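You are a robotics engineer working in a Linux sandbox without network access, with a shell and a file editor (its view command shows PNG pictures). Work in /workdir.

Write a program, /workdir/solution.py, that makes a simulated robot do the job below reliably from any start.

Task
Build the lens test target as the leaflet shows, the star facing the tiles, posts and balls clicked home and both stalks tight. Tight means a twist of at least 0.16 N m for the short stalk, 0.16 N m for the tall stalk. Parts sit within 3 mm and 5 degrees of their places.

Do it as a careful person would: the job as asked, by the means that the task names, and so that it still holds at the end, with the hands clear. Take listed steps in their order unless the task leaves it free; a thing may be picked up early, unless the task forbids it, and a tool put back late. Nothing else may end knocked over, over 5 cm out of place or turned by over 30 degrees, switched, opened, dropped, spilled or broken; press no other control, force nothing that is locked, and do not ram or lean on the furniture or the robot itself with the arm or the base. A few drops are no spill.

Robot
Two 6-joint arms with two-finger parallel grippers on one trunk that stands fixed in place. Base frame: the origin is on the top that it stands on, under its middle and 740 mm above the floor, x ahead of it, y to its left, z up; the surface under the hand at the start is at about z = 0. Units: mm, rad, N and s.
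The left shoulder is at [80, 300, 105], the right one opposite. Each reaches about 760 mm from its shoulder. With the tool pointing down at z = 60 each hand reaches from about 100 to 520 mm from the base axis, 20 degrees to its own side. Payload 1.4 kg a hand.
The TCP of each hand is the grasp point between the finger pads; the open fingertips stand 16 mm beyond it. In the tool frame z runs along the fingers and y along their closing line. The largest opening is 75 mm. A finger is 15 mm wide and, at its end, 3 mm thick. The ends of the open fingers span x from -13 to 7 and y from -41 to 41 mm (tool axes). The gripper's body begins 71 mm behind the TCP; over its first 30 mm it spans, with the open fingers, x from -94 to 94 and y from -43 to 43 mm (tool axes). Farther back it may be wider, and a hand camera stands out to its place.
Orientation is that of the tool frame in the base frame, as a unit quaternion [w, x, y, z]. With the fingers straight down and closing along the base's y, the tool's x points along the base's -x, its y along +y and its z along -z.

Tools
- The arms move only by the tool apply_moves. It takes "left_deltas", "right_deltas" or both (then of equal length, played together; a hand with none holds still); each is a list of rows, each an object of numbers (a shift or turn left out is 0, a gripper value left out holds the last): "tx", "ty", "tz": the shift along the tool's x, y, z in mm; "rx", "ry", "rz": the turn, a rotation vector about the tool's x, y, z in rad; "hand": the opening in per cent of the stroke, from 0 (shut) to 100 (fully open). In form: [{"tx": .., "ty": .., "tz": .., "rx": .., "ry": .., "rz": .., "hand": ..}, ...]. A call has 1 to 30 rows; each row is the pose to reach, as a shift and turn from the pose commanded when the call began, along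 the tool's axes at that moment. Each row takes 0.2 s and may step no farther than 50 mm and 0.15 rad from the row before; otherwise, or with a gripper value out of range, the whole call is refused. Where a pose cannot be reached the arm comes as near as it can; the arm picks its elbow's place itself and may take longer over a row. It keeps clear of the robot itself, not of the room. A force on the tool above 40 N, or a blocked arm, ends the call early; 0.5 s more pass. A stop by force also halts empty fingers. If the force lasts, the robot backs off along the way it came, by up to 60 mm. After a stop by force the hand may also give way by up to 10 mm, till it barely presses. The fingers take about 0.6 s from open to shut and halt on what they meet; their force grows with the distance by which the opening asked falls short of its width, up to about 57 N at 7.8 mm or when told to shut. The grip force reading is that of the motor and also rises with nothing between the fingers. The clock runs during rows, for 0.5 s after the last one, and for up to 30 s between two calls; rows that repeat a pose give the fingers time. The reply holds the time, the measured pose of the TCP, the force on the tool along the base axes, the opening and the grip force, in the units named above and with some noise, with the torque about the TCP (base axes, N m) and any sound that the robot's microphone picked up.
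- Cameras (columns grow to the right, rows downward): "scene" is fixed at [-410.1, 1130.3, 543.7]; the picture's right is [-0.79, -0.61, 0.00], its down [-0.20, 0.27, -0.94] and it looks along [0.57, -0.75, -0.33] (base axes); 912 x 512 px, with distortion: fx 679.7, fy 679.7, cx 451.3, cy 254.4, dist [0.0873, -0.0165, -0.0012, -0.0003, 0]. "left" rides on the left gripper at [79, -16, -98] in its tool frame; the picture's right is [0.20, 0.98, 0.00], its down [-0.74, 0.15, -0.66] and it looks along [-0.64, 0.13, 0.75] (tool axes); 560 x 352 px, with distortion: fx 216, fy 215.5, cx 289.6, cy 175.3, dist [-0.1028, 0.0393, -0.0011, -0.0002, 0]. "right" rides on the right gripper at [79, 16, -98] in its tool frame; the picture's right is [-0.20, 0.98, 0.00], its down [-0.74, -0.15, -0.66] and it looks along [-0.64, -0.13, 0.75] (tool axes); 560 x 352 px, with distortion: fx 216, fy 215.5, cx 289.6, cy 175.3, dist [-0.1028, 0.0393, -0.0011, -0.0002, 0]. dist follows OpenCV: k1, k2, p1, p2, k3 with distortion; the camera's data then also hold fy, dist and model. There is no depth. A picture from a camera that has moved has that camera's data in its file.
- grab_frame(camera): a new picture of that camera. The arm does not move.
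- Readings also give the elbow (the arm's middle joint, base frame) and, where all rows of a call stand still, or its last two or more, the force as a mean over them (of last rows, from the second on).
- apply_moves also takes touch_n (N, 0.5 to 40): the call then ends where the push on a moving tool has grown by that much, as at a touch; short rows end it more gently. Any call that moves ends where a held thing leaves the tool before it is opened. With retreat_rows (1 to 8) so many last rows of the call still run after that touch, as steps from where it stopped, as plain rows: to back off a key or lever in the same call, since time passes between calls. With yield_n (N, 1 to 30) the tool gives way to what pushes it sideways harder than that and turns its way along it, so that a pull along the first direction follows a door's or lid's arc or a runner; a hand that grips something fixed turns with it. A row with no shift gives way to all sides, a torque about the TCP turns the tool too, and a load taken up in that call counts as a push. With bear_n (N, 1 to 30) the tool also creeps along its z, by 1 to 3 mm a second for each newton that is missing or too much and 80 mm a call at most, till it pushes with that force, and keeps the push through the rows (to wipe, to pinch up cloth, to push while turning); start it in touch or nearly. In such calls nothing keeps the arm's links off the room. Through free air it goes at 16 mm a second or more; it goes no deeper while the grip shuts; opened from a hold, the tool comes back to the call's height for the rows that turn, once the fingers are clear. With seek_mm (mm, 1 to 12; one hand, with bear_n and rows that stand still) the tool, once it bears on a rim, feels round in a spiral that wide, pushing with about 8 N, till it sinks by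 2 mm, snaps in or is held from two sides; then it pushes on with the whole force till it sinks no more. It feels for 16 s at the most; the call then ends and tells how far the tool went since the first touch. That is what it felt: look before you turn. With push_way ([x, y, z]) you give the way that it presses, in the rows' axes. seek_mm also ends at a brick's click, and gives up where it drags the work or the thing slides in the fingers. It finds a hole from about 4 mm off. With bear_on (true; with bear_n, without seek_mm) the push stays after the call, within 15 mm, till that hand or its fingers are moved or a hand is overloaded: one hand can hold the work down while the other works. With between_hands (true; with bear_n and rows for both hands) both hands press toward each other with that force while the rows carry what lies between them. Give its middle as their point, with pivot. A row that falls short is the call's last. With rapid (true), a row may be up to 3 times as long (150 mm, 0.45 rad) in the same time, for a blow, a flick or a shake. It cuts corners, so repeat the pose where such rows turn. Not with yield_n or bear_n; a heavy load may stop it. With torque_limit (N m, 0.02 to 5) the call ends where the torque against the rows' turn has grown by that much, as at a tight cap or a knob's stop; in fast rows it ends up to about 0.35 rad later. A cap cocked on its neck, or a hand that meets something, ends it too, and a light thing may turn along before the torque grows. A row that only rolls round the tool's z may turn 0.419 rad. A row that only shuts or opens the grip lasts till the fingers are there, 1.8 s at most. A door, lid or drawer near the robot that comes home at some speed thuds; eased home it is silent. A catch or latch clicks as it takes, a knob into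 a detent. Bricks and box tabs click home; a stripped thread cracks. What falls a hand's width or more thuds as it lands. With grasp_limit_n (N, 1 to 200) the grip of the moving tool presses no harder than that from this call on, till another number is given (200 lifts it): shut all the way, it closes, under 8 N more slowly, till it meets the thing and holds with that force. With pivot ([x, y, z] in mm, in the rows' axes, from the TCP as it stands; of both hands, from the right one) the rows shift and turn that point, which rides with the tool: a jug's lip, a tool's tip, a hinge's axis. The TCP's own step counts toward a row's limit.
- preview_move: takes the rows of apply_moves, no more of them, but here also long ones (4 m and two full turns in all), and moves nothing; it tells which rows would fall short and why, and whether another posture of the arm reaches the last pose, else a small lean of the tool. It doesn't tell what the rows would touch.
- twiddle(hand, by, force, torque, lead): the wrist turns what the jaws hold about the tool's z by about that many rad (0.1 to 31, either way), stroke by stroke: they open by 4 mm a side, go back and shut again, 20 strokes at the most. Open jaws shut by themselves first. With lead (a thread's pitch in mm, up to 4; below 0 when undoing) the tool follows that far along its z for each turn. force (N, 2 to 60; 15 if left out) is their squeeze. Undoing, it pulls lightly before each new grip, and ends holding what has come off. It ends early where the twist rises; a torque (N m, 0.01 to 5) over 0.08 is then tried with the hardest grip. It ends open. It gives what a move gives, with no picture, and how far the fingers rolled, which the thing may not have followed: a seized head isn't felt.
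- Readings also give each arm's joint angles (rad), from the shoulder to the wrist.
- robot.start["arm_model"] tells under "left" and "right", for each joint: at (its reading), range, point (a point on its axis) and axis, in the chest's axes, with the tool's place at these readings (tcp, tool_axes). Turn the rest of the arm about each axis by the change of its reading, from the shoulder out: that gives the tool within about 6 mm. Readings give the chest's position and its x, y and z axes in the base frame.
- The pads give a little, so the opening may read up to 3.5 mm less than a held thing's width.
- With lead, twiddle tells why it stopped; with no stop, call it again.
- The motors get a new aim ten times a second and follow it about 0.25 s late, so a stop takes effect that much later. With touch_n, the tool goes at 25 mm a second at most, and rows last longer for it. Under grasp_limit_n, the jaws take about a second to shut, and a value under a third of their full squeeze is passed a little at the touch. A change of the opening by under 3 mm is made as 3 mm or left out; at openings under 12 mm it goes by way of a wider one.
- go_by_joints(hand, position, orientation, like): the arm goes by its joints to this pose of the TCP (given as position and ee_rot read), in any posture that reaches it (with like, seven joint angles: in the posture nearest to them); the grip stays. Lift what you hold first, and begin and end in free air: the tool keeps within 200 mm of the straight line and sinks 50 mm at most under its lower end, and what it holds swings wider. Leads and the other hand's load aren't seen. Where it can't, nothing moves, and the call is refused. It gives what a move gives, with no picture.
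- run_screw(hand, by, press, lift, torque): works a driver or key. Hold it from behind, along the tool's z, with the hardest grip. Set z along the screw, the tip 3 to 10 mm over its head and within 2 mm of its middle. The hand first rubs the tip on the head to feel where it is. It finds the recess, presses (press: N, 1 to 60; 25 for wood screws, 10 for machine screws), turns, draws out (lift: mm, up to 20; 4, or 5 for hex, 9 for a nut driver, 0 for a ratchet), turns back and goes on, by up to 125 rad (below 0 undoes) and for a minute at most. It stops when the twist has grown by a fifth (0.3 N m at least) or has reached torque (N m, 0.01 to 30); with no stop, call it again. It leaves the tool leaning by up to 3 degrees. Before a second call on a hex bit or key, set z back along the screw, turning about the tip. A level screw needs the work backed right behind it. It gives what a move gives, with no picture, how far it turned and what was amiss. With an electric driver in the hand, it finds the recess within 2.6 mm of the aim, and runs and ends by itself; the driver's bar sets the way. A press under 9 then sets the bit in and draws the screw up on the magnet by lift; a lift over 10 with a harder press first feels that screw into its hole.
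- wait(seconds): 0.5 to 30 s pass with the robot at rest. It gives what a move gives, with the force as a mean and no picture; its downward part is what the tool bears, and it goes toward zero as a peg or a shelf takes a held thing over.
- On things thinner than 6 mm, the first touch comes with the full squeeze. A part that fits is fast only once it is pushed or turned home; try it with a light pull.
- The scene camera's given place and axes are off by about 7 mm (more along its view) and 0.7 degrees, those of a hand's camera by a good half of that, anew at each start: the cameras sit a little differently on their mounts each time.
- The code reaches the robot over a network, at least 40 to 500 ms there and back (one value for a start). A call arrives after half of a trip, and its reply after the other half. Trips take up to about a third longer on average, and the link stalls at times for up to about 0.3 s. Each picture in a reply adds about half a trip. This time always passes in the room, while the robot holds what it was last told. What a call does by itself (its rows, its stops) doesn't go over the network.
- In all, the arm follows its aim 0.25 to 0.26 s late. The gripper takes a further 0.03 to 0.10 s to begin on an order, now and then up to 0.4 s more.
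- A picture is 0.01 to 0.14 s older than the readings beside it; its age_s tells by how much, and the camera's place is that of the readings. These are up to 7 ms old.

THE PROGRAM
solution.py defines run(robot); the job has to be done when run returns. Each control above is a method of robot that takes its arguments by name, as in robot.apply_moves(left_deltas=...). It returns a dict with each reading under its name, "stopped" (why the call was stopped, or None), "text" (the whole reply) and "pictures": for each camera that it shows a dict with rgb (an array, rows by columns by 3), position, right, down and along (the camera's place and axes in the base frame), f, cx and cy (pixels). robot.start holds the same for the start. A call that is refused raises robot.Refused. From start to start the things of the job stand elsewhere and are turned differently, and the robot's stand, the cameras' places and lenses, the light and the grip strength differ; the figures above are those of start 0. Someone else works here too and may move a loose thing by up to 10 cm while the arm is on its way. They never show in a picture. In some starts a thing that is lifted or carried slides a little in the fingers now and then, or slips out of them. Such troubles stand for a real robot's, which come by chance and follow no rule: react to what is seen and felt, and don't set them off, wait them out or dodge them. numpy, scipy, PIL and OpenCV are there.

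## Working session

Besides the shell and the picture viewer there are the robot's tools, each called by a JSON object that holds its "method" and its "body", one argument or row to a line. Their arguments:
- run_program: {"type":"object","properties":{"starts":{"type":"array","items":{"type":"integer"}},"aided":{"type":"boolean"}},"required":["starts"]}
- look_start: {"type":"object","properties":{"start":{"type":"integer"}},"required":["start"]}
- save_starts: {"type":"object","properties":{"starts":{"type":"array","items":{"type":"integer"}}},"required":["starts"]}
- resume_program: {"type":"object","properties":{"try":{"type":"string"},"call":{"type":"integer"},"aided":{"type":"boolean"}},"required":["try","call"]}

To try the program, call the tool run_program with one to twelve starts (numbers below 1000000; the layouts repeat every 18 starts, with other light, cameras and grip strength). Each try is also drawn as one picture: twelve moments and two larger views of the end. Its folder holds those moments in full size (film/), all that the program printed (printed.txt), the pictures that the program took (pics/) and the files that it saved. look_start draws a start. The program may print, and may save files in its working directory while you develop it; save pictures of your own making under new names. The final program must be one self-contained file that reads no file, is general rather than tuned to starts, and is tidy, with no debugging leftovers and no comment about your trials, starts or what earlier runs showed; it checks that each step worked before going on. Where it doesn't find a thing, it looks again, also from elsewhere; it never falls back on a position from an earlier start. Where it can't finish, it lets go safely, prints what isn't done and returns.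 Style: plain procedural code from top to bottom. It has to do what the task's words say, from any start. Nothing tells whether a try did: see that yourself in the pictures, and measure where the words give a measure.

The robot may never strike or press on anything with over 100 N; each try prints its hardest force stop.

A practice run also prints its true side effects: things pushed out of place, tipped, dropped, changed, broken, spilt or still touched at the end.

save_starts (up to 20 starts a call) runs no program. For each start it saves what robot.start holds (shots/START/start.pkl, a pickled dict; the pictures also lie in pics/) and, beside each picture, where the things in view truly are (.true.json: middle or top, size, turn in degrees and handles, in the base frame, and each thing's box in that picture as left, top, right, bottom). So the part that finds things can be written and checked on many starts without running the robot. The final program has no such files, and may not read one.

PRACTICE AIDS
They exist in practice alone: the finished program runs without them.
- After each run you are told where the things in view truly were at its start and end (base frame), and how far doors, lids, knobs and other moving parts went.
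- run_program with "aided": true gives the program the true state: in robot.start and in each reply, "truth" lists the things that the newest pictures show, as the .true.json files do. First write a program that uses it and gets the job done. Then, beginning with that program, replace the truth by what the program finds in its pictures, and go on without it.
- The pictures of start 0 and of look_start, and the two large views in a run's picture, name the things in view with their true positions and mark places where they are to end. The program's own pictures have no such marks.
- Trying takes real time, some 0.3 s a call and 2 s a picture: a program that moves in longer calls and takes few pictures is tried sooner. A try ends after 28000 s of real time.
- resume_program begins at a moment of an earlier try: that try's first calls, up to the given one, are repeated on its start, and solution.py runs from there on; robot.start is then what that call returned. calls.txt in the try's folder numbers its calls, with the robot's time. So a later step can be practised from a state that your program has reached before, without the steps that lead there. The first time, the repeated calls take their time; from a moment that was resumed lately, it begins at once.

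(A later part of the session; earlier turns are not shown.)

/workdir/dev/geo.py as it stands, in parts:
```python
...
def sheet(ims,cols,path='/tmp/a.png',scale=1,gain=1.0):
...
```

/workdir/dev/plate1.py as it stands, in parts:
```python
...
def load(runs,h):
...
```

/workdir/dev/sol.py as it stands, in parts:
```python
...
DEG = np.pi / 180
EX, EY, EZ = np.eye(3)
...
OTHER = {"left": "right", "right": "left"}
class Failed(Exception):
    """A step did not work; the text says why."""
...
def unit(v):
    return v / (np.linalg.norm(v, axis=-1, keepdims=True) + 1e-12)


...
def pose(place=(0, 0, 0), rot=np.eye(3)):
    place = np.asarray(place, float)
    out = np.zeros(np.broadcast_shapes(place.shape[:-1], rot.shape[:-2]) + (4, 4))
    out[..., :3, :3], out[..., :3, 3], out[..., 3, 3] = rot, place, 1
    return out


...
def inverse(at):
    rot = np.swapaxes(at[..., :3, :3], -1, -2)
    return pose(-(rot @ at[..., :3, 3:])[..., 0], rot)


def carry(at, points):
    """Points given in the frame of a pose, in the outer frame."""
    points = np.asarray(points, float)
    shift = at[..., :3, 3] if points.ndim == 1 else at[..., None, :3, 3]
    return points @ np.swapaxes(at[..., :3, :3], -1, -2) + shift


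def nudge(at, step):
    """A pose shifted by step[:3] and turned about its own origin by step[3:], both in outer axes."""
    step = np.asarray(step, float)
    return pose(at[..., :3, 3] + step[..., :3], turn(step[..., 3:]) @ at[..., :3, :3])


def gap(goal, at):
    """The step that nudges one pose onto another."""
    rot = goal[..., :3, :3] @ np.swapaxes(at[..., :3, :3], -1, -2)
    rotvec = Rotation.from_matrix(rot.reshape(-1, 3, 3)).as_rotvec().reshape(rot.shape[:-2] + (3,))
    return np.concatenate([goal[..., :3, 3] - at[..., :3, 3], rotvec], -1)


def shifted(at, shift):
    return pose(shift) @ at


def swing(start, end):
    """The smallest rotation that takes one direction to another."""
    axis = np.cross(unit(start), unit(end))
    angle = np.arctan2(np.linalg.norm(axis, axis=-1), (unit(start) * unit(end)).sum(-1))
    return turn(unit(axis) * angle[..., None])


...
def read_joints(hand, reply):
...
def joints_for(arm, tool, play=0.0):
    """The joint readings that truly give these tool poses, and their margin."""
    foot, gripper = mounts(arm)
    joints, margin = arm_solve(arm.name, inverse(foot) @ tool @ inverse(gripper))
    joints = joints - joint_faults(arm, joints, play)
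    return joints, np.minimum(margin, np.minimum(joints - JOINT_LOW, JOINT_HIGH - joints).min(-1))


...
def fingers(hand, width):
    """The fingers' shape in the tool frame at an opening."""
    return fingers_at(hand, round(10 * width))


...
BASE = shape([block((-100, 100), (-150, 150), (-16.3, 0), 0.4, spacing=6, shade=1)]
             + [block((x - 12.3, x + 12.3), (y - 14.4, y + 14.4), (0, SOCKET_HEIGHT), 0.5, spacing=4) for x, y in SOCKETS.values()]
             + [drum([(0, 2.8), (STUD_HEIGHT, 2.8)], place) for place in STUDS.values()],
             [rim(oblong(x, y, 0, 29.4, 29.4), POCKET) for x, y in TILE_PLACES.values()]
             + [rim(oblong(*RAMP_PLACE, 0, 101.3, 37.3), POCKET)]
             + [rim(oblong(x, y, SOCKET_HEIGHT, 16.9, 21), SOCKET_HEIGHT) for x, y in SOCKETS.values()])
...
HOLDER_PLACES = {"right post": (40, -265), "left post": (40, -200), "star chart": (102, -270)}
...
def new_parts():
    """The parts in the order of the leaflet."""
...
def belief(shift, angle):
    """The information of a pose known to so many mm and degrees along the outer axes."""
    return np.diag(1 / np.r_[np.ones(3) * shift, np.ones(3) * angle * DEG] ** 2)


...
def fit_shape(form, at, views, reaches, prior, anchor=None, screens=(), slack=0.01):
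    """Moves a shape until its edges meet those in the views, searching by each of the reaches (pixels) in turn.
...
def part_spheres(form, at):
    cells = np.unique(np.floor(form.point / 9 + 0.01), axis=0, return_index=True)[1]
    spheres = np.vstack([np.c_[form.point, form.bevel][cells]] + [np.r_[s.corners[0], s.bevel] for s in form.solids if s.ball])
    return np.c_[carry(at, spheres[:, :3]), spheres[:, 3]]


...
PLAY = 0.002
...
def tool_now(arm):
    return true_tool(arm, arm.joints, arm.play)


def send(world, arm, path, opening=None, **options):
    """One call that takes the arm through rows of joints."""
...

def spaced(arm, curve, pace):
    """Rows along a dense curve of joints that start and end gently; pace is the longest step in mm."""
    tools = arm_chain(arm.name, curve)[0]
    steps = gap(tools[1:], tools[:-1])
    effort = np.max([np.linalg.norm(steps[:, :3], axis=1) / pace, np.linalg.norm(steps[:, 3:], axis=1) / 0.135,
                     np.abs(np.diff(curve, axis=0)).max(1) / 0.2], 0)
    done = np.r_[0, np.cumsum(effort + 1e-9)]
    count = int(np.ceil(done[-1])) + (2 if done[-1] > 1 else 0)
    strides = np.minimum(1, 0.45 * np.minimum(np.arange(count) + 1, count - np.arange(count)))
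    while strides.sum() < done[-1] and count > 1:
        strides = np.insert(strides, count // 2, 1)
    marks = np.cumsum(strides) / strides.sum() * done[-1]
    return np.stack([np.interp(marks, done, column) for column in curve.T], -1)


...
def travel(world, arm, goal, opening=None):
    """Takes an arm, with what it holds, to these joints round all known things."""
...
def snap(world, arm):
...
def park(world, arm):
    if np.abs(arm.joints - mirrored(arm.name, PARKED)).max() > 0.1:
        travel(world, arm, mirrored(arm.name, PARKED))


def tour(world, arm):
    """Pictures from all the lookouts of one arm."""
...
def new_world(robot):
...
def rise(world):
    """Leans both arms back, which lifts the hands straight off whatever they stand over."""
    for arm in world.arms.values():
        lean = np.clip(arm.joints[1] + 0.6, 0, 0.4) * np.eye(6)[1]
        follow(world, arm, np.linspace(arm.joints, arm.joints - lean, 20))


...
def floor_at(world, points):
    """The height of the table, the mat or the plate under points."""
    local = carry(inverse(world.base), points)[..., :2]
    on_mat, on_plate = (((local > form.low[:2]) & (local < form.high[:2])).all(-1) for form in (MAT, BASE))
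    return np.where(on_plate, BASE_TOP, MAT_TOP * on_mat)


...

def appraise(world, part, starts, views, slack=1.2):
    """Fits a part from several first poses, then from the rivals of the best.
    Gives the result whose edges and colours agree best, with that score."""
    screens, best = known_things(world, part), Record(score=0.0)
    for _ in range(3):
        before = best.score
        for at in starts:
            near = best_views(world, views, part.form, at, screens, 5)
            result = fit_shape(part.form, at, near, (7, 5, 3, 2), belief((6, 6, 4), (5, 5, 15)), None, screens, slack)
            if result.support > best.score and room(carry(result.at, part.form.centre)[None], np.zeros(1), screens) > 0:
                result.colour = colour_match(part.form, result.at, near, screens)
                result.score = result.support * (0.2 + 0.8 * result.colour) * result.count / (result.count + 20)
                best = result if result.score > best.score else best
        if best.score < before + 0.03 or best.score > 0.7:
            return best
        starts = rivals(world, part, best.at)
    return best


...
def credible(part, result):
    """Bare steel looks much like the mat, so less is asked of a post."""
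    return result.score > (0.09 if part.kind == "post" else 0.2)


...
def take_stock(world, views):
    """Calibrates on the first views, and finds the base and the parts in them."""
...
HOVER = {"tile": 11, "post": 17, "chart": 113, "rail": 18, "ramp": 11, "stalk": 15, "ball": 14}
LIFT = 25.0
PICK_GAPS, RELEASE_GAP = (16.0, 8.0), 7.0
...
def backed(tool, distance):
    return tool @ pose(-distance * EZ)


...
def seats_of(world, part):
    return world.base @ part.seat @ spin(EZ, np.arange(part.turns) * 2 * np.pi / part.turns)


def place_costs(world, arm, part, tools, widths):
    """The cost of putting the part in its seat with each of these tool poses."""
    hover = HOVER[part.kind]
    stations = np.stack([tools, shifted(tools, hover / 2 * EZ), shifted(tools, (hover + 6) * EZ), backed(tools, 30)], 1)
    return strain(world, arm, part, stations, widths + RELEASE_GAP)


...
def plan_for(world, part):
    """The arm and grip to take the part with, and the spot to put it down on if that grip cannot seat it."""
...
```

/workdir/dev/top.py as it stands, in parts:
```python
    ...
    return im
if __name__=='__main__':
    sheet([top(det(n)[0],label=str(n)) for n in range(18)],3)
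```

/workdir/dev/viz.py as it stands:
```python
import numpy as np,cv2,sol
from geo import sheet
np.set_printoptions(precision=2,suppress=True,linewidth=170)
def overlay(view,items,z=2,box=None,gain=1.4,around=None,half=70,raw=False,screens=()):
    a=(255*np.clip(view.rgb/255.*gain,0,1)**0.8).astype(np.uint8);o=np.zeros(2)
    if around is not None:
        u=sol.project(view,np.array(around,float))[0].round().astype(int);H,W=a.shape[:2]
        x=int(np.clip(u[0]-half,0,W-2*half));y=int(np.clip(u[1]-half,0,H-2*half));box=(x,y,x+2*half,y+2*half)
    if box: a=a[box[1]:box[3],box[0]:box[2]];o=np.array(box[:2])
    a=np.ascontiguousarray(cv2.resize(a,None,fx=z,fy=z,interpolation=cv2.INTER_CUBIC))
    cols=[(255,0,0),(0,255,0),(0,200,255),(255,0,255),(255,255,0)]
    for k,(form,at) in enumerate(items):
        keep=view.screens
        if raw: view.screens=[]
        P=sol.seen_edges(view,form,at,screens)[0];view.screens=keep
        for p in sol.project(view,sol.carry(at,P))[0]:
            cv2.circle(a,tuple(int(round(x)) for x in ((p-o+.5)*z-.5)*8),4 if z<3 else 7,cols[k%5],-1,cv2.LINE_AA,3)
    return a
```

View /tmp/a.png

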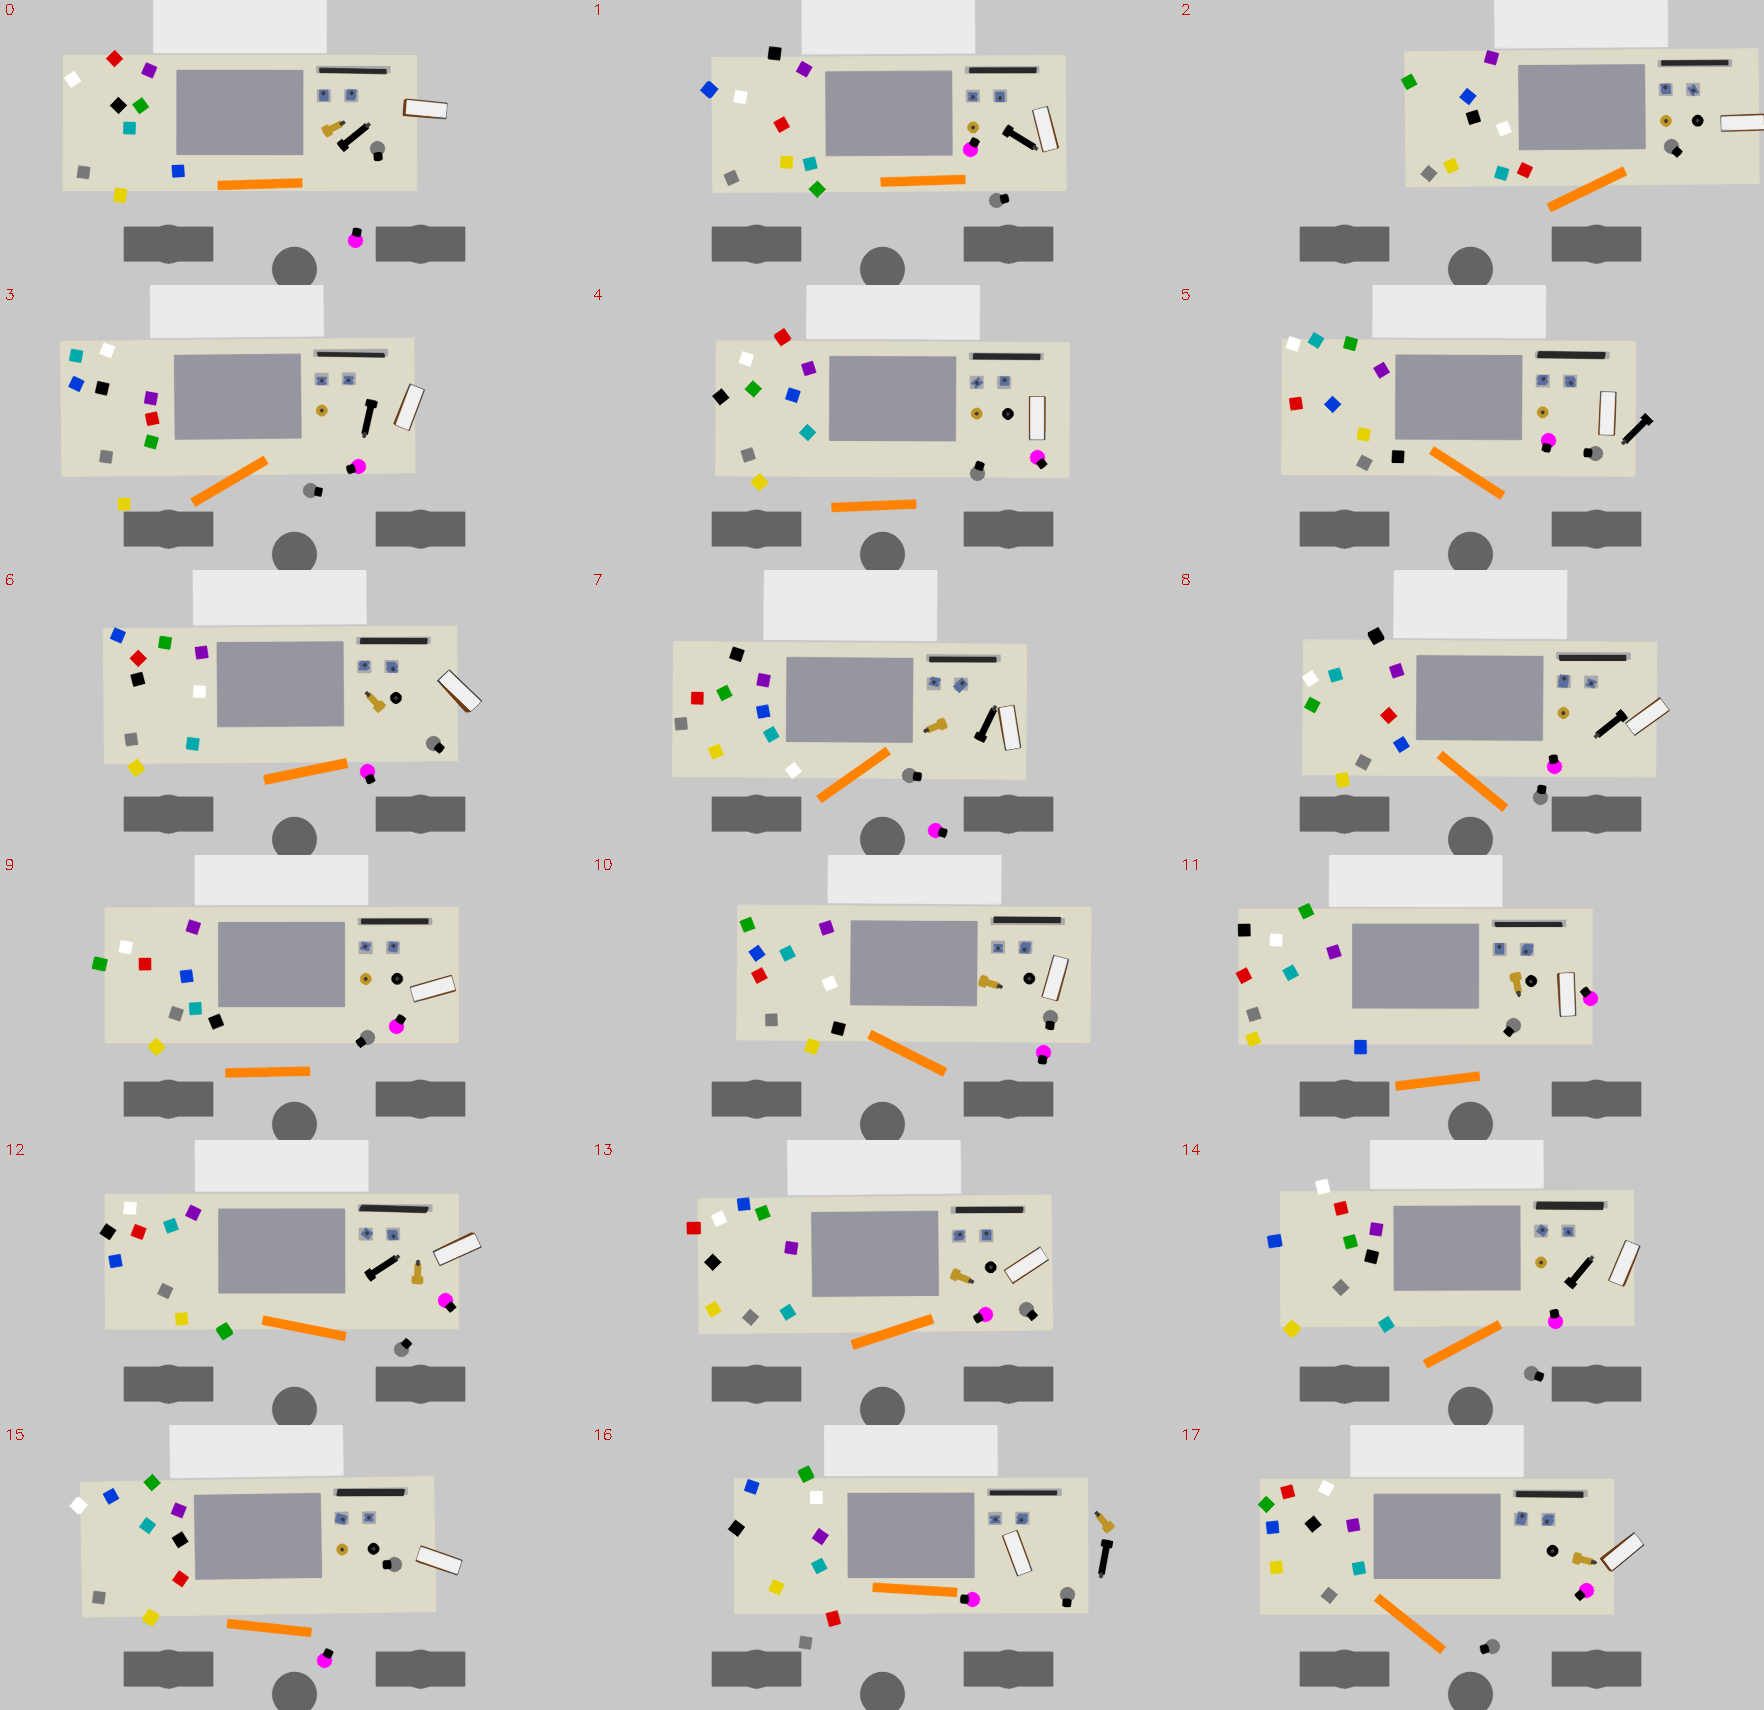

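```bash
cd /workdir; cat > dev/build.py <<'E'
import glob,sys,os,re
src=''.join(open(f).read().rstrip('\n')+'\n' if i==0 else '\n\n'+open(f).read().strip('\n')+'\n' for i,f in enumerate(sorted(glob.glob('/workdir/src/[0-9]*.py'))))
open('/workdir/dev/sol.py','w').write(src+'\n\ndef trace(*a,**k): pass\n')
if sys.argv[1:]==['final']:
    out=''.join(l for l in src.splitlines(True) if not l.rstrip().endswith('# dev'))
    open('/workdir/solution.py','w').write(out)
elif len(sys.argv)>1:
    open('/workdir/solution.py','w').write(src+''.join('\n\n'+open('/workdir/dev/'+t).read() for t in sys.argv[1:]))
E
python3 - <<'E'
import re
p='/workdir/src/60_motion.py';s=open(p).read()
s=s.replace('''def spaced(arm, curve, pace):''','''def glide(world, arm, goal, pace=14, opening=None, **options):
    """Takes the tool straight to a true pose."""
    start = tool_now(arm)
    step = gap(goal, start)
    count = int(max(np.linalg.norm(step[:3]) / pace, np.linalg.norm(step[3:]) / 0.08)) + 1
    tools = nudge(start, np.linspace(0, 1, count + 1)[1:, None] * step)
    swivel = joints_for(arm, goal, arm.play)[0][0] - arm.joints[0]
    joints, margin = joints_for(arm, tools, np.clip(arm.play + 4 * swivel / PLAY, -1, 1))
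    if margin.min() < -0.02 or count > 30:
        raise Failed(f"the {arm.name} arm does not reach there")
    return send(world, arm, joints, opening, **options)


def settle(world, arm, goal, within=0.6, point=np.zeros(3)):
    """Corrects the soft arm until a point on the tool lies so near to where that tool pose has it."""
    for _ in range(5):
        miss = gap(goal @ pose(point), tool_now(arm) @ pose(point))
        trace("  settle", miss[:3], miss[3:] / DEG)  # dev
        if np.linalg.norm(miss * [1, 1, 0.5, 40, 40, 40]) < within:
            return
        glide(world, arm, nudge(tool_now(arm), 0.65 * gap(goal, tool_now(arm))))


def set_fingers(world, arm, opening):
    return send(world, arm, [arm.joints], opening)


def spaced(arm, curve, pace):''')
open(p,'w').write(s)
E
cat > src/84_take.py <<'E'
# ---------------------------------------------------------------- taking a part

STANDOFF = 40.0


def settled(world, part, at):
    """A fitted pose put down on the floor, and levelled if it nearly lies in one of the part's ways."""
    centre = pose(part.form.centre)
    for rest in part.rests:
        lying = at[:3, :3] @ rest[2, :3]
        if part.form.round_z:
            lying = unit(at[:3, 2] * rest[2, 2] + unit(EZ - at[:3, 2] * at[2, 2]) * np.hypot(*rest[2, :2]))
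        if np.linalg.norm(lying - EZ) * part.form.radius < 2.5:
            at = pose((at @ centre)[:3, 3], swing(lying, EZ) @ at[:3, :3]) @ inverse(centre)
    spheres = part_spheres(part.form, at)
    return shifted(at, (floor_at(world, spheres[:, :3]) - spheres[:, 2] + spheres[:, 3]).max() * EZ)


def spot_again(world, arm, part):
    """Fits a part in a new close view. Tells whether it still is where it was."""
    view = snap(world, arm)
    result = appraise(world, part, [part.at], [view], belief((5, 5, 0.7), (2, 2, 10)), 0.01)
    trace("spot", part.name, result.score, result.score and gap(result.at, part.at), view=view, items=[(part.form, getattr(result, "at", part.at))])  # dev
    if not credible(part, result) or np.linalg.norm(carry(result.at, part.form.centre) - carry(part.at, part.form.centre)) > 9:
        return False
    part.at = result.at
    return True


def take(world, part, plan):
    """Goes to a part, looks at it, grips it and lifts it."""
    arm = plan.arm
    travel(world, arm, joints_for(arm, backed(part.at @ plan.grip, STANDOFF))[0], plan.opening)
    if not spot_again(world, arm, part):
        raise Failed(f"the {part.name} is not where it was")
    tool = part.at @ plan.grip
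    glide(world, arm, backed(tool, 20))
    settle(world, arm, backed(tool, 20), 1.2)
    if glide(world, arm, tool, 5, touch_n=10)["stopped"]:
        raise Failed(f"the fingers met something on the way to the {part.name}")
    settle(world, arm, tool, 1.2)
    set_fingers(world, arm, 0)
    if not -4.5 < arm.width - plan.width < 2.5:
        raise Failed(f"the fingers did not get the {part.name}")
    arm.load, arm.grasp, part.at = part, inverse(tool_now(arm)) @ part.at, None
    arm.grasp = shifted(arm.grasp, -carry(arm.grasp, plan.grip[:3, 3])[1] * EY)
    glide(world, arm, shifted(tool_now(arm), LIFT * EZ))
E
cat > src/86_put.py <<'E'
# ---------------------------------------------------------------- putting a part in

def held_pose(arm):
    return tool_now(arm) @ arm.grasp


def fit_in_hand(arm, view):
    """Finds in a view how the part sits between the fingers."""
    own = Record(**dict(vars(view), at=arm.mount, screens=[(fingers(arm.name, arm.width), np.eye(4))]))
    result = fit_shape(arm.load.form, arm.grasp, [own], (6, 4, 3, 2), belief((3, 0.6, 3), (1, 4, 1)))
    trace("in hand", result.support, result.count, gap(result.at, arm.grasp) / [1, 1, 1, DEG, DEG, DEG], np.sqrt(np.diag(np.linalg.inv(result.info + 1e-6 * np.eye(6))))[:3])  # dev
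    arm.grasp = result.at


def base_in(world, arm, view):
    """The base's pose as this view shows it."""
    screens = [(part.form, part.at) for part in world.parts if part.at is not None] + [(arm.load.form, held_pose(arm))]
    result = fit_shape(BASE, world.base, [view], (5, 3, 2), belief(2, 0.4), None, screens)
    trace("base", result.support, result.count, gap(result.at, world.base) / [1, 1, 1, DEG, DEG, DEG], view=view, items=[(BASE, result.at), (arm.load.form, held_pose(arm))])  # dev
    return result.at


def put(world, arm, seat):
    part = arm.load
    hover = HOVER[part.kind] * EZ
    travel(world, arm, joints_for(arm, shifted(world.base @ seat, hover + 6 * EZ) @ inverse(arm.grasp))[0])
    for attempt in range(3):
        view = snap(world, arm)
        fit_in_hand(arm, view)
        goal = base_in(world, arm, view) @ seat
        miss = gap(shifted(goal, hover), held_pose(arm))
        trace("miss", miss / [1, 1, 1, DEG, DEG, DEG])  # dev
        if attempt and np.linalg.norm(miss * [1, 1, 0, 20, 20, 20]) < 0.6:
            break
        glide(world, arm, shifted(goal, hover) @ inverse(arm.grasp))
        settle(world, arm, shifted(goal, hover) @ inverse(arm.grasp), 0.4, arm.grasp[:3, 3])
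    glide(world, arm, shifted(goal, -2 * EZ) @ inverse(arm.grasp), 3, touch_n=5)
    miss = gap(goal, held_pose(arm))
    trace("lowered", miss / [1, 1, 1, DEG, DEG, DEG])  # dev
    if miss[2] < -2.5:
        send(world, arm, [arm.joints] * 2, bear_n=6, seek_mm=4, push_way=(-tool_now(arm)[2, :3]).tolist())
        trace("sought", gap(goal, held_pose(arm)) / [1, 1, 1, DEG, DEG, DEG])  # dev
    set_fingers(world, arm, arm.width + 2 + RELEASE_GAP)
    part.at, arm.load = world.base @ seat, None
    glide(world, arm, backed(tool_now(arm), 30))
E
python3 - <<'E'
p='/workdir/src/74_search.py';s=open(p).read()
s=s.replace("def appraise(world, part, starts, views, slack=1.2):","def appraise(world, part, starts, views, prior=belief((6, 6, 4), (5, 5, 15)), slack=1.2):")
s=s.replace("(7, 5, 3, 2), belief((6, 6, 4), (5, 5, 15)), None, screens, slack)","(7, 5, 3, 2), prior, None, screens, slack)")
open(p,'w').write(s)
E
cat > dev/t_common.py <<'E'
import pickle as _pk, time as _tm, os as _os, json as _js
_log = open('trace.txt', 'w'); _N = [0, 0]
def _fmt(a):
    if isinstance(a, (float, np.floating)): return '%.2f' % a
    if isinstance(a, np.ndarray): return '[' + ' '.join('%.1f' % x for x in a.ravel()) + ']'
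    return str(a)
def trace(*a, view=None, items=()):
    tag = ''
    if view is not None:
        _N[1] += 1; tag = ' <v%d>' % _N[1]; _os.makedirs('v', exist_ok=True)
        d = {k: x for k, x in vars(view).items() if k not in ('tint', 'screens', 'blockers')}
        names = {id(BASE): 'BASE'}; names.update({id(p.form): p.name for p in _W[0].parts})
        _pk.dump((d, view.screens[0][1], [(names.get(id(f), f), at) for f, at in items]), open('v/%d.pkl' % _N[1], 'wb'))
    _log.write('%d ' % _N[0] + ' '.join(map(_fmt, a)) + tag + '\n'); _log.flush()
class _Proxy:
    def __init__(s, r): s._r = r; s.start = r.start; s.Refused = r.Refused; s.f = open('replies.txt', 'w')
    def __getattr__(s, k):
        def call(**kw):
            t = _tm.time(); r = getattr(s._r, k)(**kw); _N[0] += 1
            opt = {a: b for a, b in kw.items() if not a.endswith('deltas')}
            s.f.write('#%d %s %s (%.1fs real)\n%s\n' % (_N[0], k, opt, _tm.time() - t, r['text'])); s.f.flush()
            extra = [l for l in r['text'].splitlines() if not l.startswith(('clock', 'left_', 'right_', 'chest'))]
            if k != 'grab_frame':
                h = 'left' if 'left_deltas' in kw or kw.get('hand') == 'left' else 'right'
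                if opt or r['stopped'] or len(extra) > 1: trace('   >', k, opt, 'F', np.array(r[h + '_force']), 'w', r[h + '_width'], '|'.join(extra)[:330])
            return r
        return call
_W = [None]
def _save(world, tag):
    r = world.robot; world.robot = None; _os.makedirs('w', exist_ok=True)
    _pk.dump((world, _N[0]), open('w/%d.pkl' % _N[0], 'wb')); world.robot = r; trace('== saved', tag)
def _load(path, robot):
    world, n = _pk.load(open(path, 'rb')); world.robot = robot; _N[0] = n; _W[0] = world
    for old, new in zip(world.parts, new_parts()):
        keep = {k: getattr(old, k) for k in ('at', 'placed')}; old.__dict__.pop('grips', None); old.__dict__.update(vars(new), **keep)
    for arm in world.arms.values(): arm.joints = read_joints(arm.name, robot.start) if 'left_position' in robot.start else arm.joints
    return world
_CFG = _js.load(open('/workdir/dev/cfg.json')) if _os.path.exists('/workdir/dev/cfg.json') else {}
E
cat > dev/t_tiles.py <<'E'
def run(robot):
    robot=_Proxy(robot)
    if _CFG.get('resume'): world=_load(_CFG['resume'],robot)
    else:
        world=_W[0]=new_world(robot);rise(world)
        views=tour(world,world.arms['left'])+tour(world,world.arms['right']);park(world,world.arms['right'])
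        take_stock(world,views)
        for p in world.parts:
            if p.at is not None and p.name not in HOLDER_PLACES: p.at=settled(world,p,p.at)
    for part in world.parts[:_CFG.get('upto',9)]:
        if part.placed: continue
        _save(world,part.name)
        plan=plan_for(world,part);arm=plan.arm
        park(world,world.arms[OTHER[arm.name]])
        take(world,part,plan)
        seats=seats_of(world,part)
        k=place_costs(world,arm,part,seats@plan.grip,np.full(len(seats),plan.width)).argmin()
        put(world,arm,inverse(world.base)@seats[k]);part.placed=True
    _save(world,'end')
E
echo '{"upto":9}' > dev/cfg.json; python3 dev/build.py t_common.py t_tiles.py; python3 -c "import solution" ; rm -f trace.txt
```

```text
(no output)
```

{"method": "run_program", "body": {
  "starts": [0]
}}

```text
start 0: the program crashed; ended at 314 s after 168 calls; force stops 0; side effects: none; picture: runs/009_start0/film.png
truly, at the start (base frame, mm): target base middle [380.0, 130.0, 24.0], turned -90.0 degrees; white tile middle [458.0, 528.0, 17.0], turned 34.0 degrees; grey tile middle [237.0, 502.0, 17.0], turned 172.0 degrees; black tile middle [396.0, 419.0, 17.0], turned 46.0 degrees; teal tile middle [342.0, 393.0, 17.0], turned -1.0 degrees; purple tile middle [479.0, 346.0, 17.0], turned 67.0 degrees; yellow tile middle [182.0, 414.0, 13.0], turned 172.0 degrees; red tile middle [507.0, 429.0, 17.0], turned -47.0 degrees; green tile middle [395.0, 366.0, 17.0], turned 35.0 degrees; blue tile middle [240.0, 277.0, 17.0], turned -86.0 degrees; star chart middle [482.0, -140.0, 59.0], turned -90.0 degrees; orange rail middle [209.0, 82.0, 14.0], turned 92.0 degrees; focus ramp middle [387.0, -313.0, 40.0], turned -5.0 degrees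; grooved post middle [420.0, -70.0, 74.0], turned -90.0 degrees; grooved post middle [420.0, -135.0, 74.0], turned -90.0 degrees; mirror ball middle [81.0, -147.0, 17.0], turned -100.0 degrees
truly, at the end (base frame, mm): target base middle [380.0, 130.0, 24.0], turned -90.0 degrees; white tile middle [398.0, 176.0, 30.0], turned -91.0 degrees; grey tile middle [398.0, 130.0, 30.0], turned 90.0 degrees; black tile middle [398.0, 84.0, 30.0], turned 0.0 degrees; teal tile middle [342.0, 393.0, 17.0], turned -1.0 degrees; purple tile middle [479.0, 346.0, 17.0], turned 67.0 degrees; yellow tile middle [352.0, 84.0, 30.0], turned 180.0 degrees; red tile middle [507.0, 429.0, 17.0], turned -47.0 degrees; green tile middle [395.0, 366.0, 17.0], turned 35.0 degrees; blue tile middle [240.0, 277.0, 17.0], turned -86.0 degrees; star chart middle [480.0, -140.0, 59.0], turned -90.0 degrees; orange rail middle [209.0, 82.0, 14.0], turned 92.0 degrees; focus ramp middle [387.0, -313.0, 40.0], turned -5.0 degrees; grooved post middle [420.0, -135.0, 74.0], turned -90.0 degrees; mirror ball middle [81.0, -147.0, 17.0], turned -100.0 degrees; tall stalk middle [325.0, -145.0, 18.0], turned -138.0 degrees
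Traceback (most recent call last):
  File "solution.py", line 1506, in run
    take(world,part,plan)
    ~~~~^^^^^^^^^^^^^^^^^
  File "solution.py", line 1392, in take
    glide(world, arm, backed(tool, 20))
    ~~~~~^^^^^^^^^^^^^^^^^^^^^^^^^^^^^^
  File "solution.py", line 755, in glide
    raise Failed(f"the {arm.name} arm does not reach there")
<run_path>.Failed: the left arm does not reach there
```

```bash
cd /workdir; cat runs/009_start0/trace.txt | cut -c1-260; tail -5 runs/009_start0/calls.txt
```

```text
51 == saved black tile
53 spot black tile 0.55 [-1.5 1.3 -0.7 0.0 0.0 -1.6] <v1>
54   settle [0.6 0.4 0.3] [0.2 -0.2 -0.4]
55    > apply_moves {'touch_n': 10} F [-1.2 0.5 3.2] w 43.90 left joints allow a turn about the tool's z of: [1.047, -3.142]
55   settle [0.1 0.4 -1.8] [0.0 0.0 -0.2]
60 in hand 0.49 44 [-1.7 0.1 0.2 0.1 0.4 -0.0] [1.8 1.2 1.3]
60 base 0.85 278 [0.4 0.9 -0.8 0.2 0.3 -0.0] <v2>
60 miss [-1.5 2.6 -9.5 0.0 0.8 -0.2]
61   settle [1.9 -0.9 0.4] [0.1 -0.4 0.1]
62   settle [0.7 0.1 -0.2] [0.0 -0.2 0.0]
63   settle [0.5 -0.0 0.2] [-0.0 -0.3 0.2]
64   settle [0.1 -0.5 0.2] [-0.2 -0.1 0.0]
65   settle [-0.6 0.3 0.0] [-0.1 -0.0 0.1]
67 in hand 0.52 47 [5.5 -0.6 -6.5 0.0 -0.9 -0.0] [3.8 0.5 1.6]
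67 base 0.86 269 [0.6 0.6 -0.7 0.2 0.1 0.1] <v3>
67 miss [1.1 -6.3 -5.6 0.7 -0.3 0.2]
68   settle [0.6 -1.4 -0.2] [0.4 0.0 -0.1]
69   settle [0.4 -0.8 -1.0] [-0.3 0.0 -0.0]
70   settle [-0.0 -0.8 -1.0] [-0.2 0.1 0.0]
71   settle [-0.1 -0.4 -0.6] [-0.3 0.1 -0.1]
72   settle [-0.5 -0.5 -0.6] [-0.1 0.0 -0.1]
74 in hand 0.46 56 [5.3 -1.6 -6.3 0.3 -0.4 0.0] [2.0 0.3 0.8]
74 base 0.86 258 [0.2 -0.5 -1.0 0.1 0.2 -0.1] <v4>
74 miss [0.8 -6.8 -7.3 0.2 -0.2 -0.2]
75   settle [1.2 -5.6 -6.0] [-1.4 0.1 0.2]
76   settle [1.1 -5.4 -5.6] [-1.5 -0.0 0.2]
77   settle [1.5 -5.1 -4.7] [-1.5 -0.0 -0.0]
78   settle [1.5 -4.8 -3.9] [-1.2 0.1 -0.1]
79   settle [1.9 -5.2 -2.7] [-1.1 0.1 -0.1]
81    > apply_moves {'touch_n': 5} F [-2.8 2.4 9.2] w 27.10 left joints allow a turn about the tool's z of: [1.222, -2.967]|stopped in row 5 (left hand): the force on the tool changed by as much as was asked; the commanded pose now lies on the row's line, as f
81 lowered [3.6 -12.2 -15.8 -3.4 -0.4 -0.1]
82    > apply_moves {'bear_n': 6, 'seek_mm': 4, 'push_way': [-0.07778984646974087, 0.0038845236925670844, 0.9969622110500956]} F [-4.5 4.0 -0.5] w 27.10 left joints allow a turn about the tool's z of: [1.222, -2.967]|the left tool went since the first touch: [
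82 sought [2.6 -11.7 -12.0 -2.8 0.1 -0.2]
84 == saved grey tile
86 spot grey tile 0.69 [-0.7 0.2 0.3 -0.0 -0.0 -0.0] <v5>
87   settle [1.2 0.3 -0.1] [-0.0 -0.3 0.1]
88   settle [0.7 0.1 0.8] [-0.1 -0.3 0.1]
89    > apply_moves {'touch_n': 10} F [0.3 -0.1 1.7] w 43.90 left joints allow a turn about the tool's z of: [1.222, -3.142]
89   settle [0.5 0.3 -0.5] [0.2 -0.2 0.0]
93 in hand 0.47 46 [0.1 -0.0 -0.4 -0.1 1.9 0.1] [0.7 0.7 1.0]
93 base 0.88 301 [0.6 1.0 -0.9 0.2 0.2 0.1] <v6>
93 miss [1.9 0.3 -9.9 -1.5 0.6 -0.3]
94   settle [-1.1 0.1 -0.0] [-0.6 0.1 0.0]
95   settle [-0.6 -0.6 1.6] [-0.3 -0.2 0.3]
96   settle [-0.5 -0.6 1.4] [-0.3 -0.1 0.3]
97   settle [-0.6 0.9 0.5] [0.3 -0.1 0.0]
98   settle [0.6 0.1 0.1] [0.2 -0.0 0.1]
100 in hand 0.72 46 [-0.4 0.2 0.2 -0.1 -1.9 0.1] [0.5 0.3 0.7]
100 base 0.86 300 [0.5 0.6 -0.2 0.2 0.1 -0.0] <v7>
100 miss [0.3 0.0 0.7 2.1 0.0 0.1]
101   settle [-1.6 0.5 -2.1] [0.2 0.2 0.1]
102   settle [1.7 -0.7 0.9] [-0.1 -0.1 0.1]
103   settle [-0.9 0.6 -1.4] [0.2 0.2 -0.0]
104   settle [0.8 -0.3 0.3] [-0.0 -0.1 -0.2]
105   settle [0.2 -0.1 0.0] [0.0 -0.1 -0.2]
106 in hand 0.65 46 [-0.1 -0.1 0.1 0.1 -0.1 -0.1] [0.5 0.3 0.8]
106 base 0.86 300 [0.3 0.4 -0.7 0.3 0.3 0.0] <v8>
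106 miss [0.1 -0.2 -0.4 0.3 -0.1 -0.2]
107    > apply_moves {'touch_n': 5} F [-2.3 1.8 -1.3] w 27.10 left joints allow a turn about the tool's z of: [1.047, -3.142]|stopped in row 5 (left hand): the force on the tool changed by as much as was asked; the commanded pose now lies on the row's line, as
107 lowered [-0.2 -0.0 -3.5 0.0 0.0 -0.1]
108    > apply_moves {'bear_n': 6, 'seek_mm': 4, 'push_way': [-0.008959584829196815, 0.012599634356219776, 0.9998804803844196]} F [-3.6 1.5 6.8] w 27.10 left joints allow a turn about the tool's z of: [1.047, -3.142]|the left tool went since the first touch: [
108 sought [0.1 -0.6 1.8 -0.0 -0.3 0.3]
110 == saved white tile
112 spot white tile 0.54 [-0.6 -1.5 -1.1 -0.0 -0.0 -0.0] <v9>
113   settle [1.0 -0.1 0.4] [-0.4 -0.4 0.0]
114    > apply_moves {'touch_n': 10} F [-1.0 -0.5 1.2] w 43.90 left joints allow a turn about the tool's z of: [2.269, -1.92]
114   settle [-1.1 -0.4 -2.6] [-0.1 -0.2 0.2]
115   settle [-0.5 0.1 0.3] [0.2 -0.2 0.1]
119 in hand 0.83 43 [-1.6 -0.3 -1.6 0.0 2.1 0.1] [0.6 0.9 0.7]
119 base 0.76 332 [-0.2 -0.3 -0.7 0.1 0.3 -0.3] <v10>
119 miss [1.6 -2.6 -11.6 -2.3 0.3 -0.7]
120   settle [-0.0 1.0 -1.0] [-0.1 0.1 0.1]
121   settle [0.4 0.4 1.3] [-0.2 -0.0 0.2]
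122   settle [-0.1 -0.2 1.4] [-0.2 0.1 0.2]
123   settle [-1.2 1.1 -0.2] [0.4 0.2 0.0]
124   settle [0.5 0.7 1.4] [0.2 -0.1 0.0]
126 in hand 0.82 44 [1.0 -0.2 -2.1 -0.3 -0.6 -0.0] [0.6 0.7 0.8]
126 base 0.74 325 [0.5 0.1 -0.3 0.2 0.2 -0.1] <v11>
126 miss [1.2 -0.4 0.1 0.8 0.0 0.1]
127   settle [0.3 -0.2 -1.3] [0.4 0.3 0.2]
128   settle [-0.2 0.2 -0.0] [-0.2 -0.2 0.1]
129 in hand 0.88 44 [-0.2 0.1 0.6 -0.1 0.4 -0.1] [0.5 0.5 0.7]
129 base 0.74 329 [-0.1 -0.3 -0.7 0.2 0.3 -0.2] <v12>
129 miss [-0.8 0.0 -0.0 -0.5 0.0 -0.1]
130   settle [-0.1 -0.6 0.4] [-0.5 -0.0 -0.3]
131   settle [-0.0 -1.2 0.3] [-0.1 -0.2 -0.4]
132   settle [0.0 -0.5 -0.4] [-0.0 -0.1 -0.1]
133   settle [0.1 -0.2 -0.3] [-0.1 -0.1 -0.1]
134    > apply_moves {'touch_n': 5} F [-2.9 1.3 -0.9] w 27.10 left joints allow a turn about the tool's z of: [0.873, -3.316]|stopped in row 3 (left hand): the force on the tool changed by as much as was asked; the commanded pose now lies on the row's line, as
134 lowered [-0.1 -0.1 -8.1 0.1 0.0 0.3]
135    > apply_moves {'bear_n': 6, 'seek_mm': 4, 'push_way': [0.2879334266280256, 0.014408287502413429, 0.9575420320181721]} F [1.6 0.4 10.0] w 27.10 left joints allow a turn about the tool's z of: [0.873, -3.316]|the left tool went since the first touch: [0.3
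135 sought [0.3 -0.2 -4.3 0.1 -0.6 -0.5]
137 == saved yellow tile
139 spot yellow tile 0.67 [0.6 -0.4 0.2 -0.0 -0.0 -0.0] <v13>
140   settle [0.9 1.2 -0.1] [-0.3 0.0 -0.1]
141   settle [0.9 0.1 1.5] [0.4 -0.1 -0.1]
142    > apply_moves {'touch_n': 10} F [-1.6 1.7 2.9] w 43.90 left joints allow a turn about the tool's z of: [1.047, -0.349]
142   settle [-1.8 1.2 -0.5] [0.1 0.3 0.2]
143   settle [-1.4 0.8 -0.4] [0.1 0.2 0.2]
144   settle [0.0 0.6 0.3] [-0.0 -0.1 -0.2]
148 in hand 0.98 45 [0.7 0.1 -1.1 -0.1 -0.4 -0.0] [0.4 0.4 0.6]
148 base 0.80 409 [0.0 1.1 -1.2 0.1 0.2 0.1] <v14>
148 miss [1.6 -1.4 -10.0 0.3 0.6 0.3]
149   settle [1.6 0.2 0.3] [-0.4 -0.2 -0.1]
150   settle [-0.1 -0.5 1.7] [-0.2 -0.1 -0.2]
151   settle [-0.2 -0.3 1.5] [-0.2 -0.1 -0.3]
152   settle [-1.7 1.0 -1.7] [-0.0 0.2 0.1]
153   settle [0.3 -0.1 0.4] [-0.2 -0.1 0.0]
155 in hand 0.99 45 [0.2 -0.1 -0.4 -0.0 -0.0 -0.1] [0.4 0.4 0.6]
155 base 0.78 402 [-0.1 0.9 -0.5 -0.0 0.2 0.0] <v15>
155 miss [0.4 -0.9 1.6 -0.3 0.0 -0.1]
156   settle [-0.5 0.5 0.3] [0.1 -0.0 -0.4]
157   settle [-0.5 0.9 -0.2] [0.3 0.1 0.0]
158   settle [-0.4 0.7 -0.3] [0.2 0.0 -0.1]
159   settle [0.9 -0.2 0.1] [-0.0 -0.1 0.1]
160   settle [0.6 -0.6 -0.6] [-0.0 -0.1 0.1]
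162 in hand 0.99 45 [-0.1 0.1 0.3 -0.2 0.1 0.0] [0.4 0.4 0.6]
162 base 0.77 407 [-0.3 1.0 -0.9 0.1 0.2 -0.1] <v16>
162 miss [-0.5 0.0 -0.9 -0.0 -0.1 0.2]
163    > apply_moves {'touch_n': 5} F [-3.5 2.2 -1.1] w 27.10 left joints allow a turn about the tool's z of: [2.793, -1.396]|stopped in row 5 (left hand): the force on the tool changed by as much as was asked; the commanded pose now lies on the row's line, as
163 lowered [0.4 0.4 -3.7 0.0 -0.2 0.2]
164    > apply_moves {'bear_n': 6, 'seek_mm': 4, 'push_way': [-0.014621159341924457, 0.0014398421133092715, 0.9998920684524839]} F [0.6 -0.8 5.5] w 27.10 left joints allow a turn about the tool's z of: [2.793, -1.396]|the left tool went since the first touch: 
164 sought [-0.1 0.6 0.6 -0.2 0.2 0.8]
166 == saved purple tile
168 spot purple tile 0.59 [-1.4 0.5 -0.6 0.0 -0.0 1.6] <v17>
164 308.7 s apply_moves
165 309.7 s apply_moves
166 310.9 s apply_moves
167 313.9 s apply_moves
168 314.0 s grab_frame
```

```bash
cd /workdir/dev; cat > show.py <<'E'
# usage: show.py run v1 v2 ... [-z zoom] [-c cols] [-crop]
import sys,pickle,glob,__main__
import sol
from sol import *
from viz import *
forms={p.name:p.form for p in new_parts()};forms['BASE']=BASE
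def load(run,k):
    d,tool,items=pickle.load(open(glob.glob(f'/workdir/runs/{run}*/v/{k}.pkl')[0],'rb'))
    v=Record(**d);v.screens=[(fingers(v.hand,v.width),tool)];v.blockers=[]
    return v,[(forms[f] if isinstance(f,str) else f,at) for f,at in items],tool
if __name__=='__main__':
    a=sys.argv[2:];z=1.5;c=2;crop=0;raw=False;ks=[]
    while a:
        x=a.pop(0)
        if x=='-z': z=float(a.pop(0))
        elif x=='-c': c=int(a.pop(0))
        elif x=='-crop': crop=int(a.pop(0))
        elif x=='-raw': raw=True
        else: ks.append(x)
    ims=[]
    for k in ks:
        run=sys.argv[1]
        if ':' in k: run,k=k.split(':')
        v,items,tool=load(run,k)
        im=overlay(v,[] if raw else items,z=z,around=carry(items[-1][1],items[-1][0].centre) if crop else None,half=crop,screens=items[-1:] if False else ())
        cv2.putText(im,k,(4,16),0,.6,(255,255,0),2);ims.append(im)
    sheet(ims,c)
E
python3 show.py 009 1 2 3 4 6 7 10 11 17 -crop 60 -z 3.5 -c 3; grep -A22 '^#107\|^#135\|^#108' ../runs/009_start0/replies.txt | grep -v '^left_\|^right_\|^chest' | cut -c1-600
```

```text
#107 apply_moves {'touch_n': 5} (0.9s real)
clock: 197.5
left joints allow a turn about the tool's z of: [1.047, -3.142]
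stopped in row 5 (left hand): the force on the tool changed by as much as was asked; the commanded pose now lies on the row's line, as far along as the tool got
#108 apply_moves {'bear_n': 6, 'seek_mm': 4, 'push_way': [-0.008959584829196815, 0.012599634356219776, 0.9998804803844196]} (13.1s real)
clock: 215.1
left joints allow a turn about the tool's z of: [1.047, -3.142]
the left tool went since the first touch: [0.1, 0.2, 0.0]
--
#135 apply_moves {'bear_n': 6, 'seek_mm': 4, 'push_way': [0.2879334266280256, 0.014408287502413429, 0.9575420320181721]} (17.2s real)
clock: 263.0
left joints allow a turn about the tool's z of: [0.873, -3.316]
the left tool went since the first touch: [0.3, -0.2, 0.2]
```

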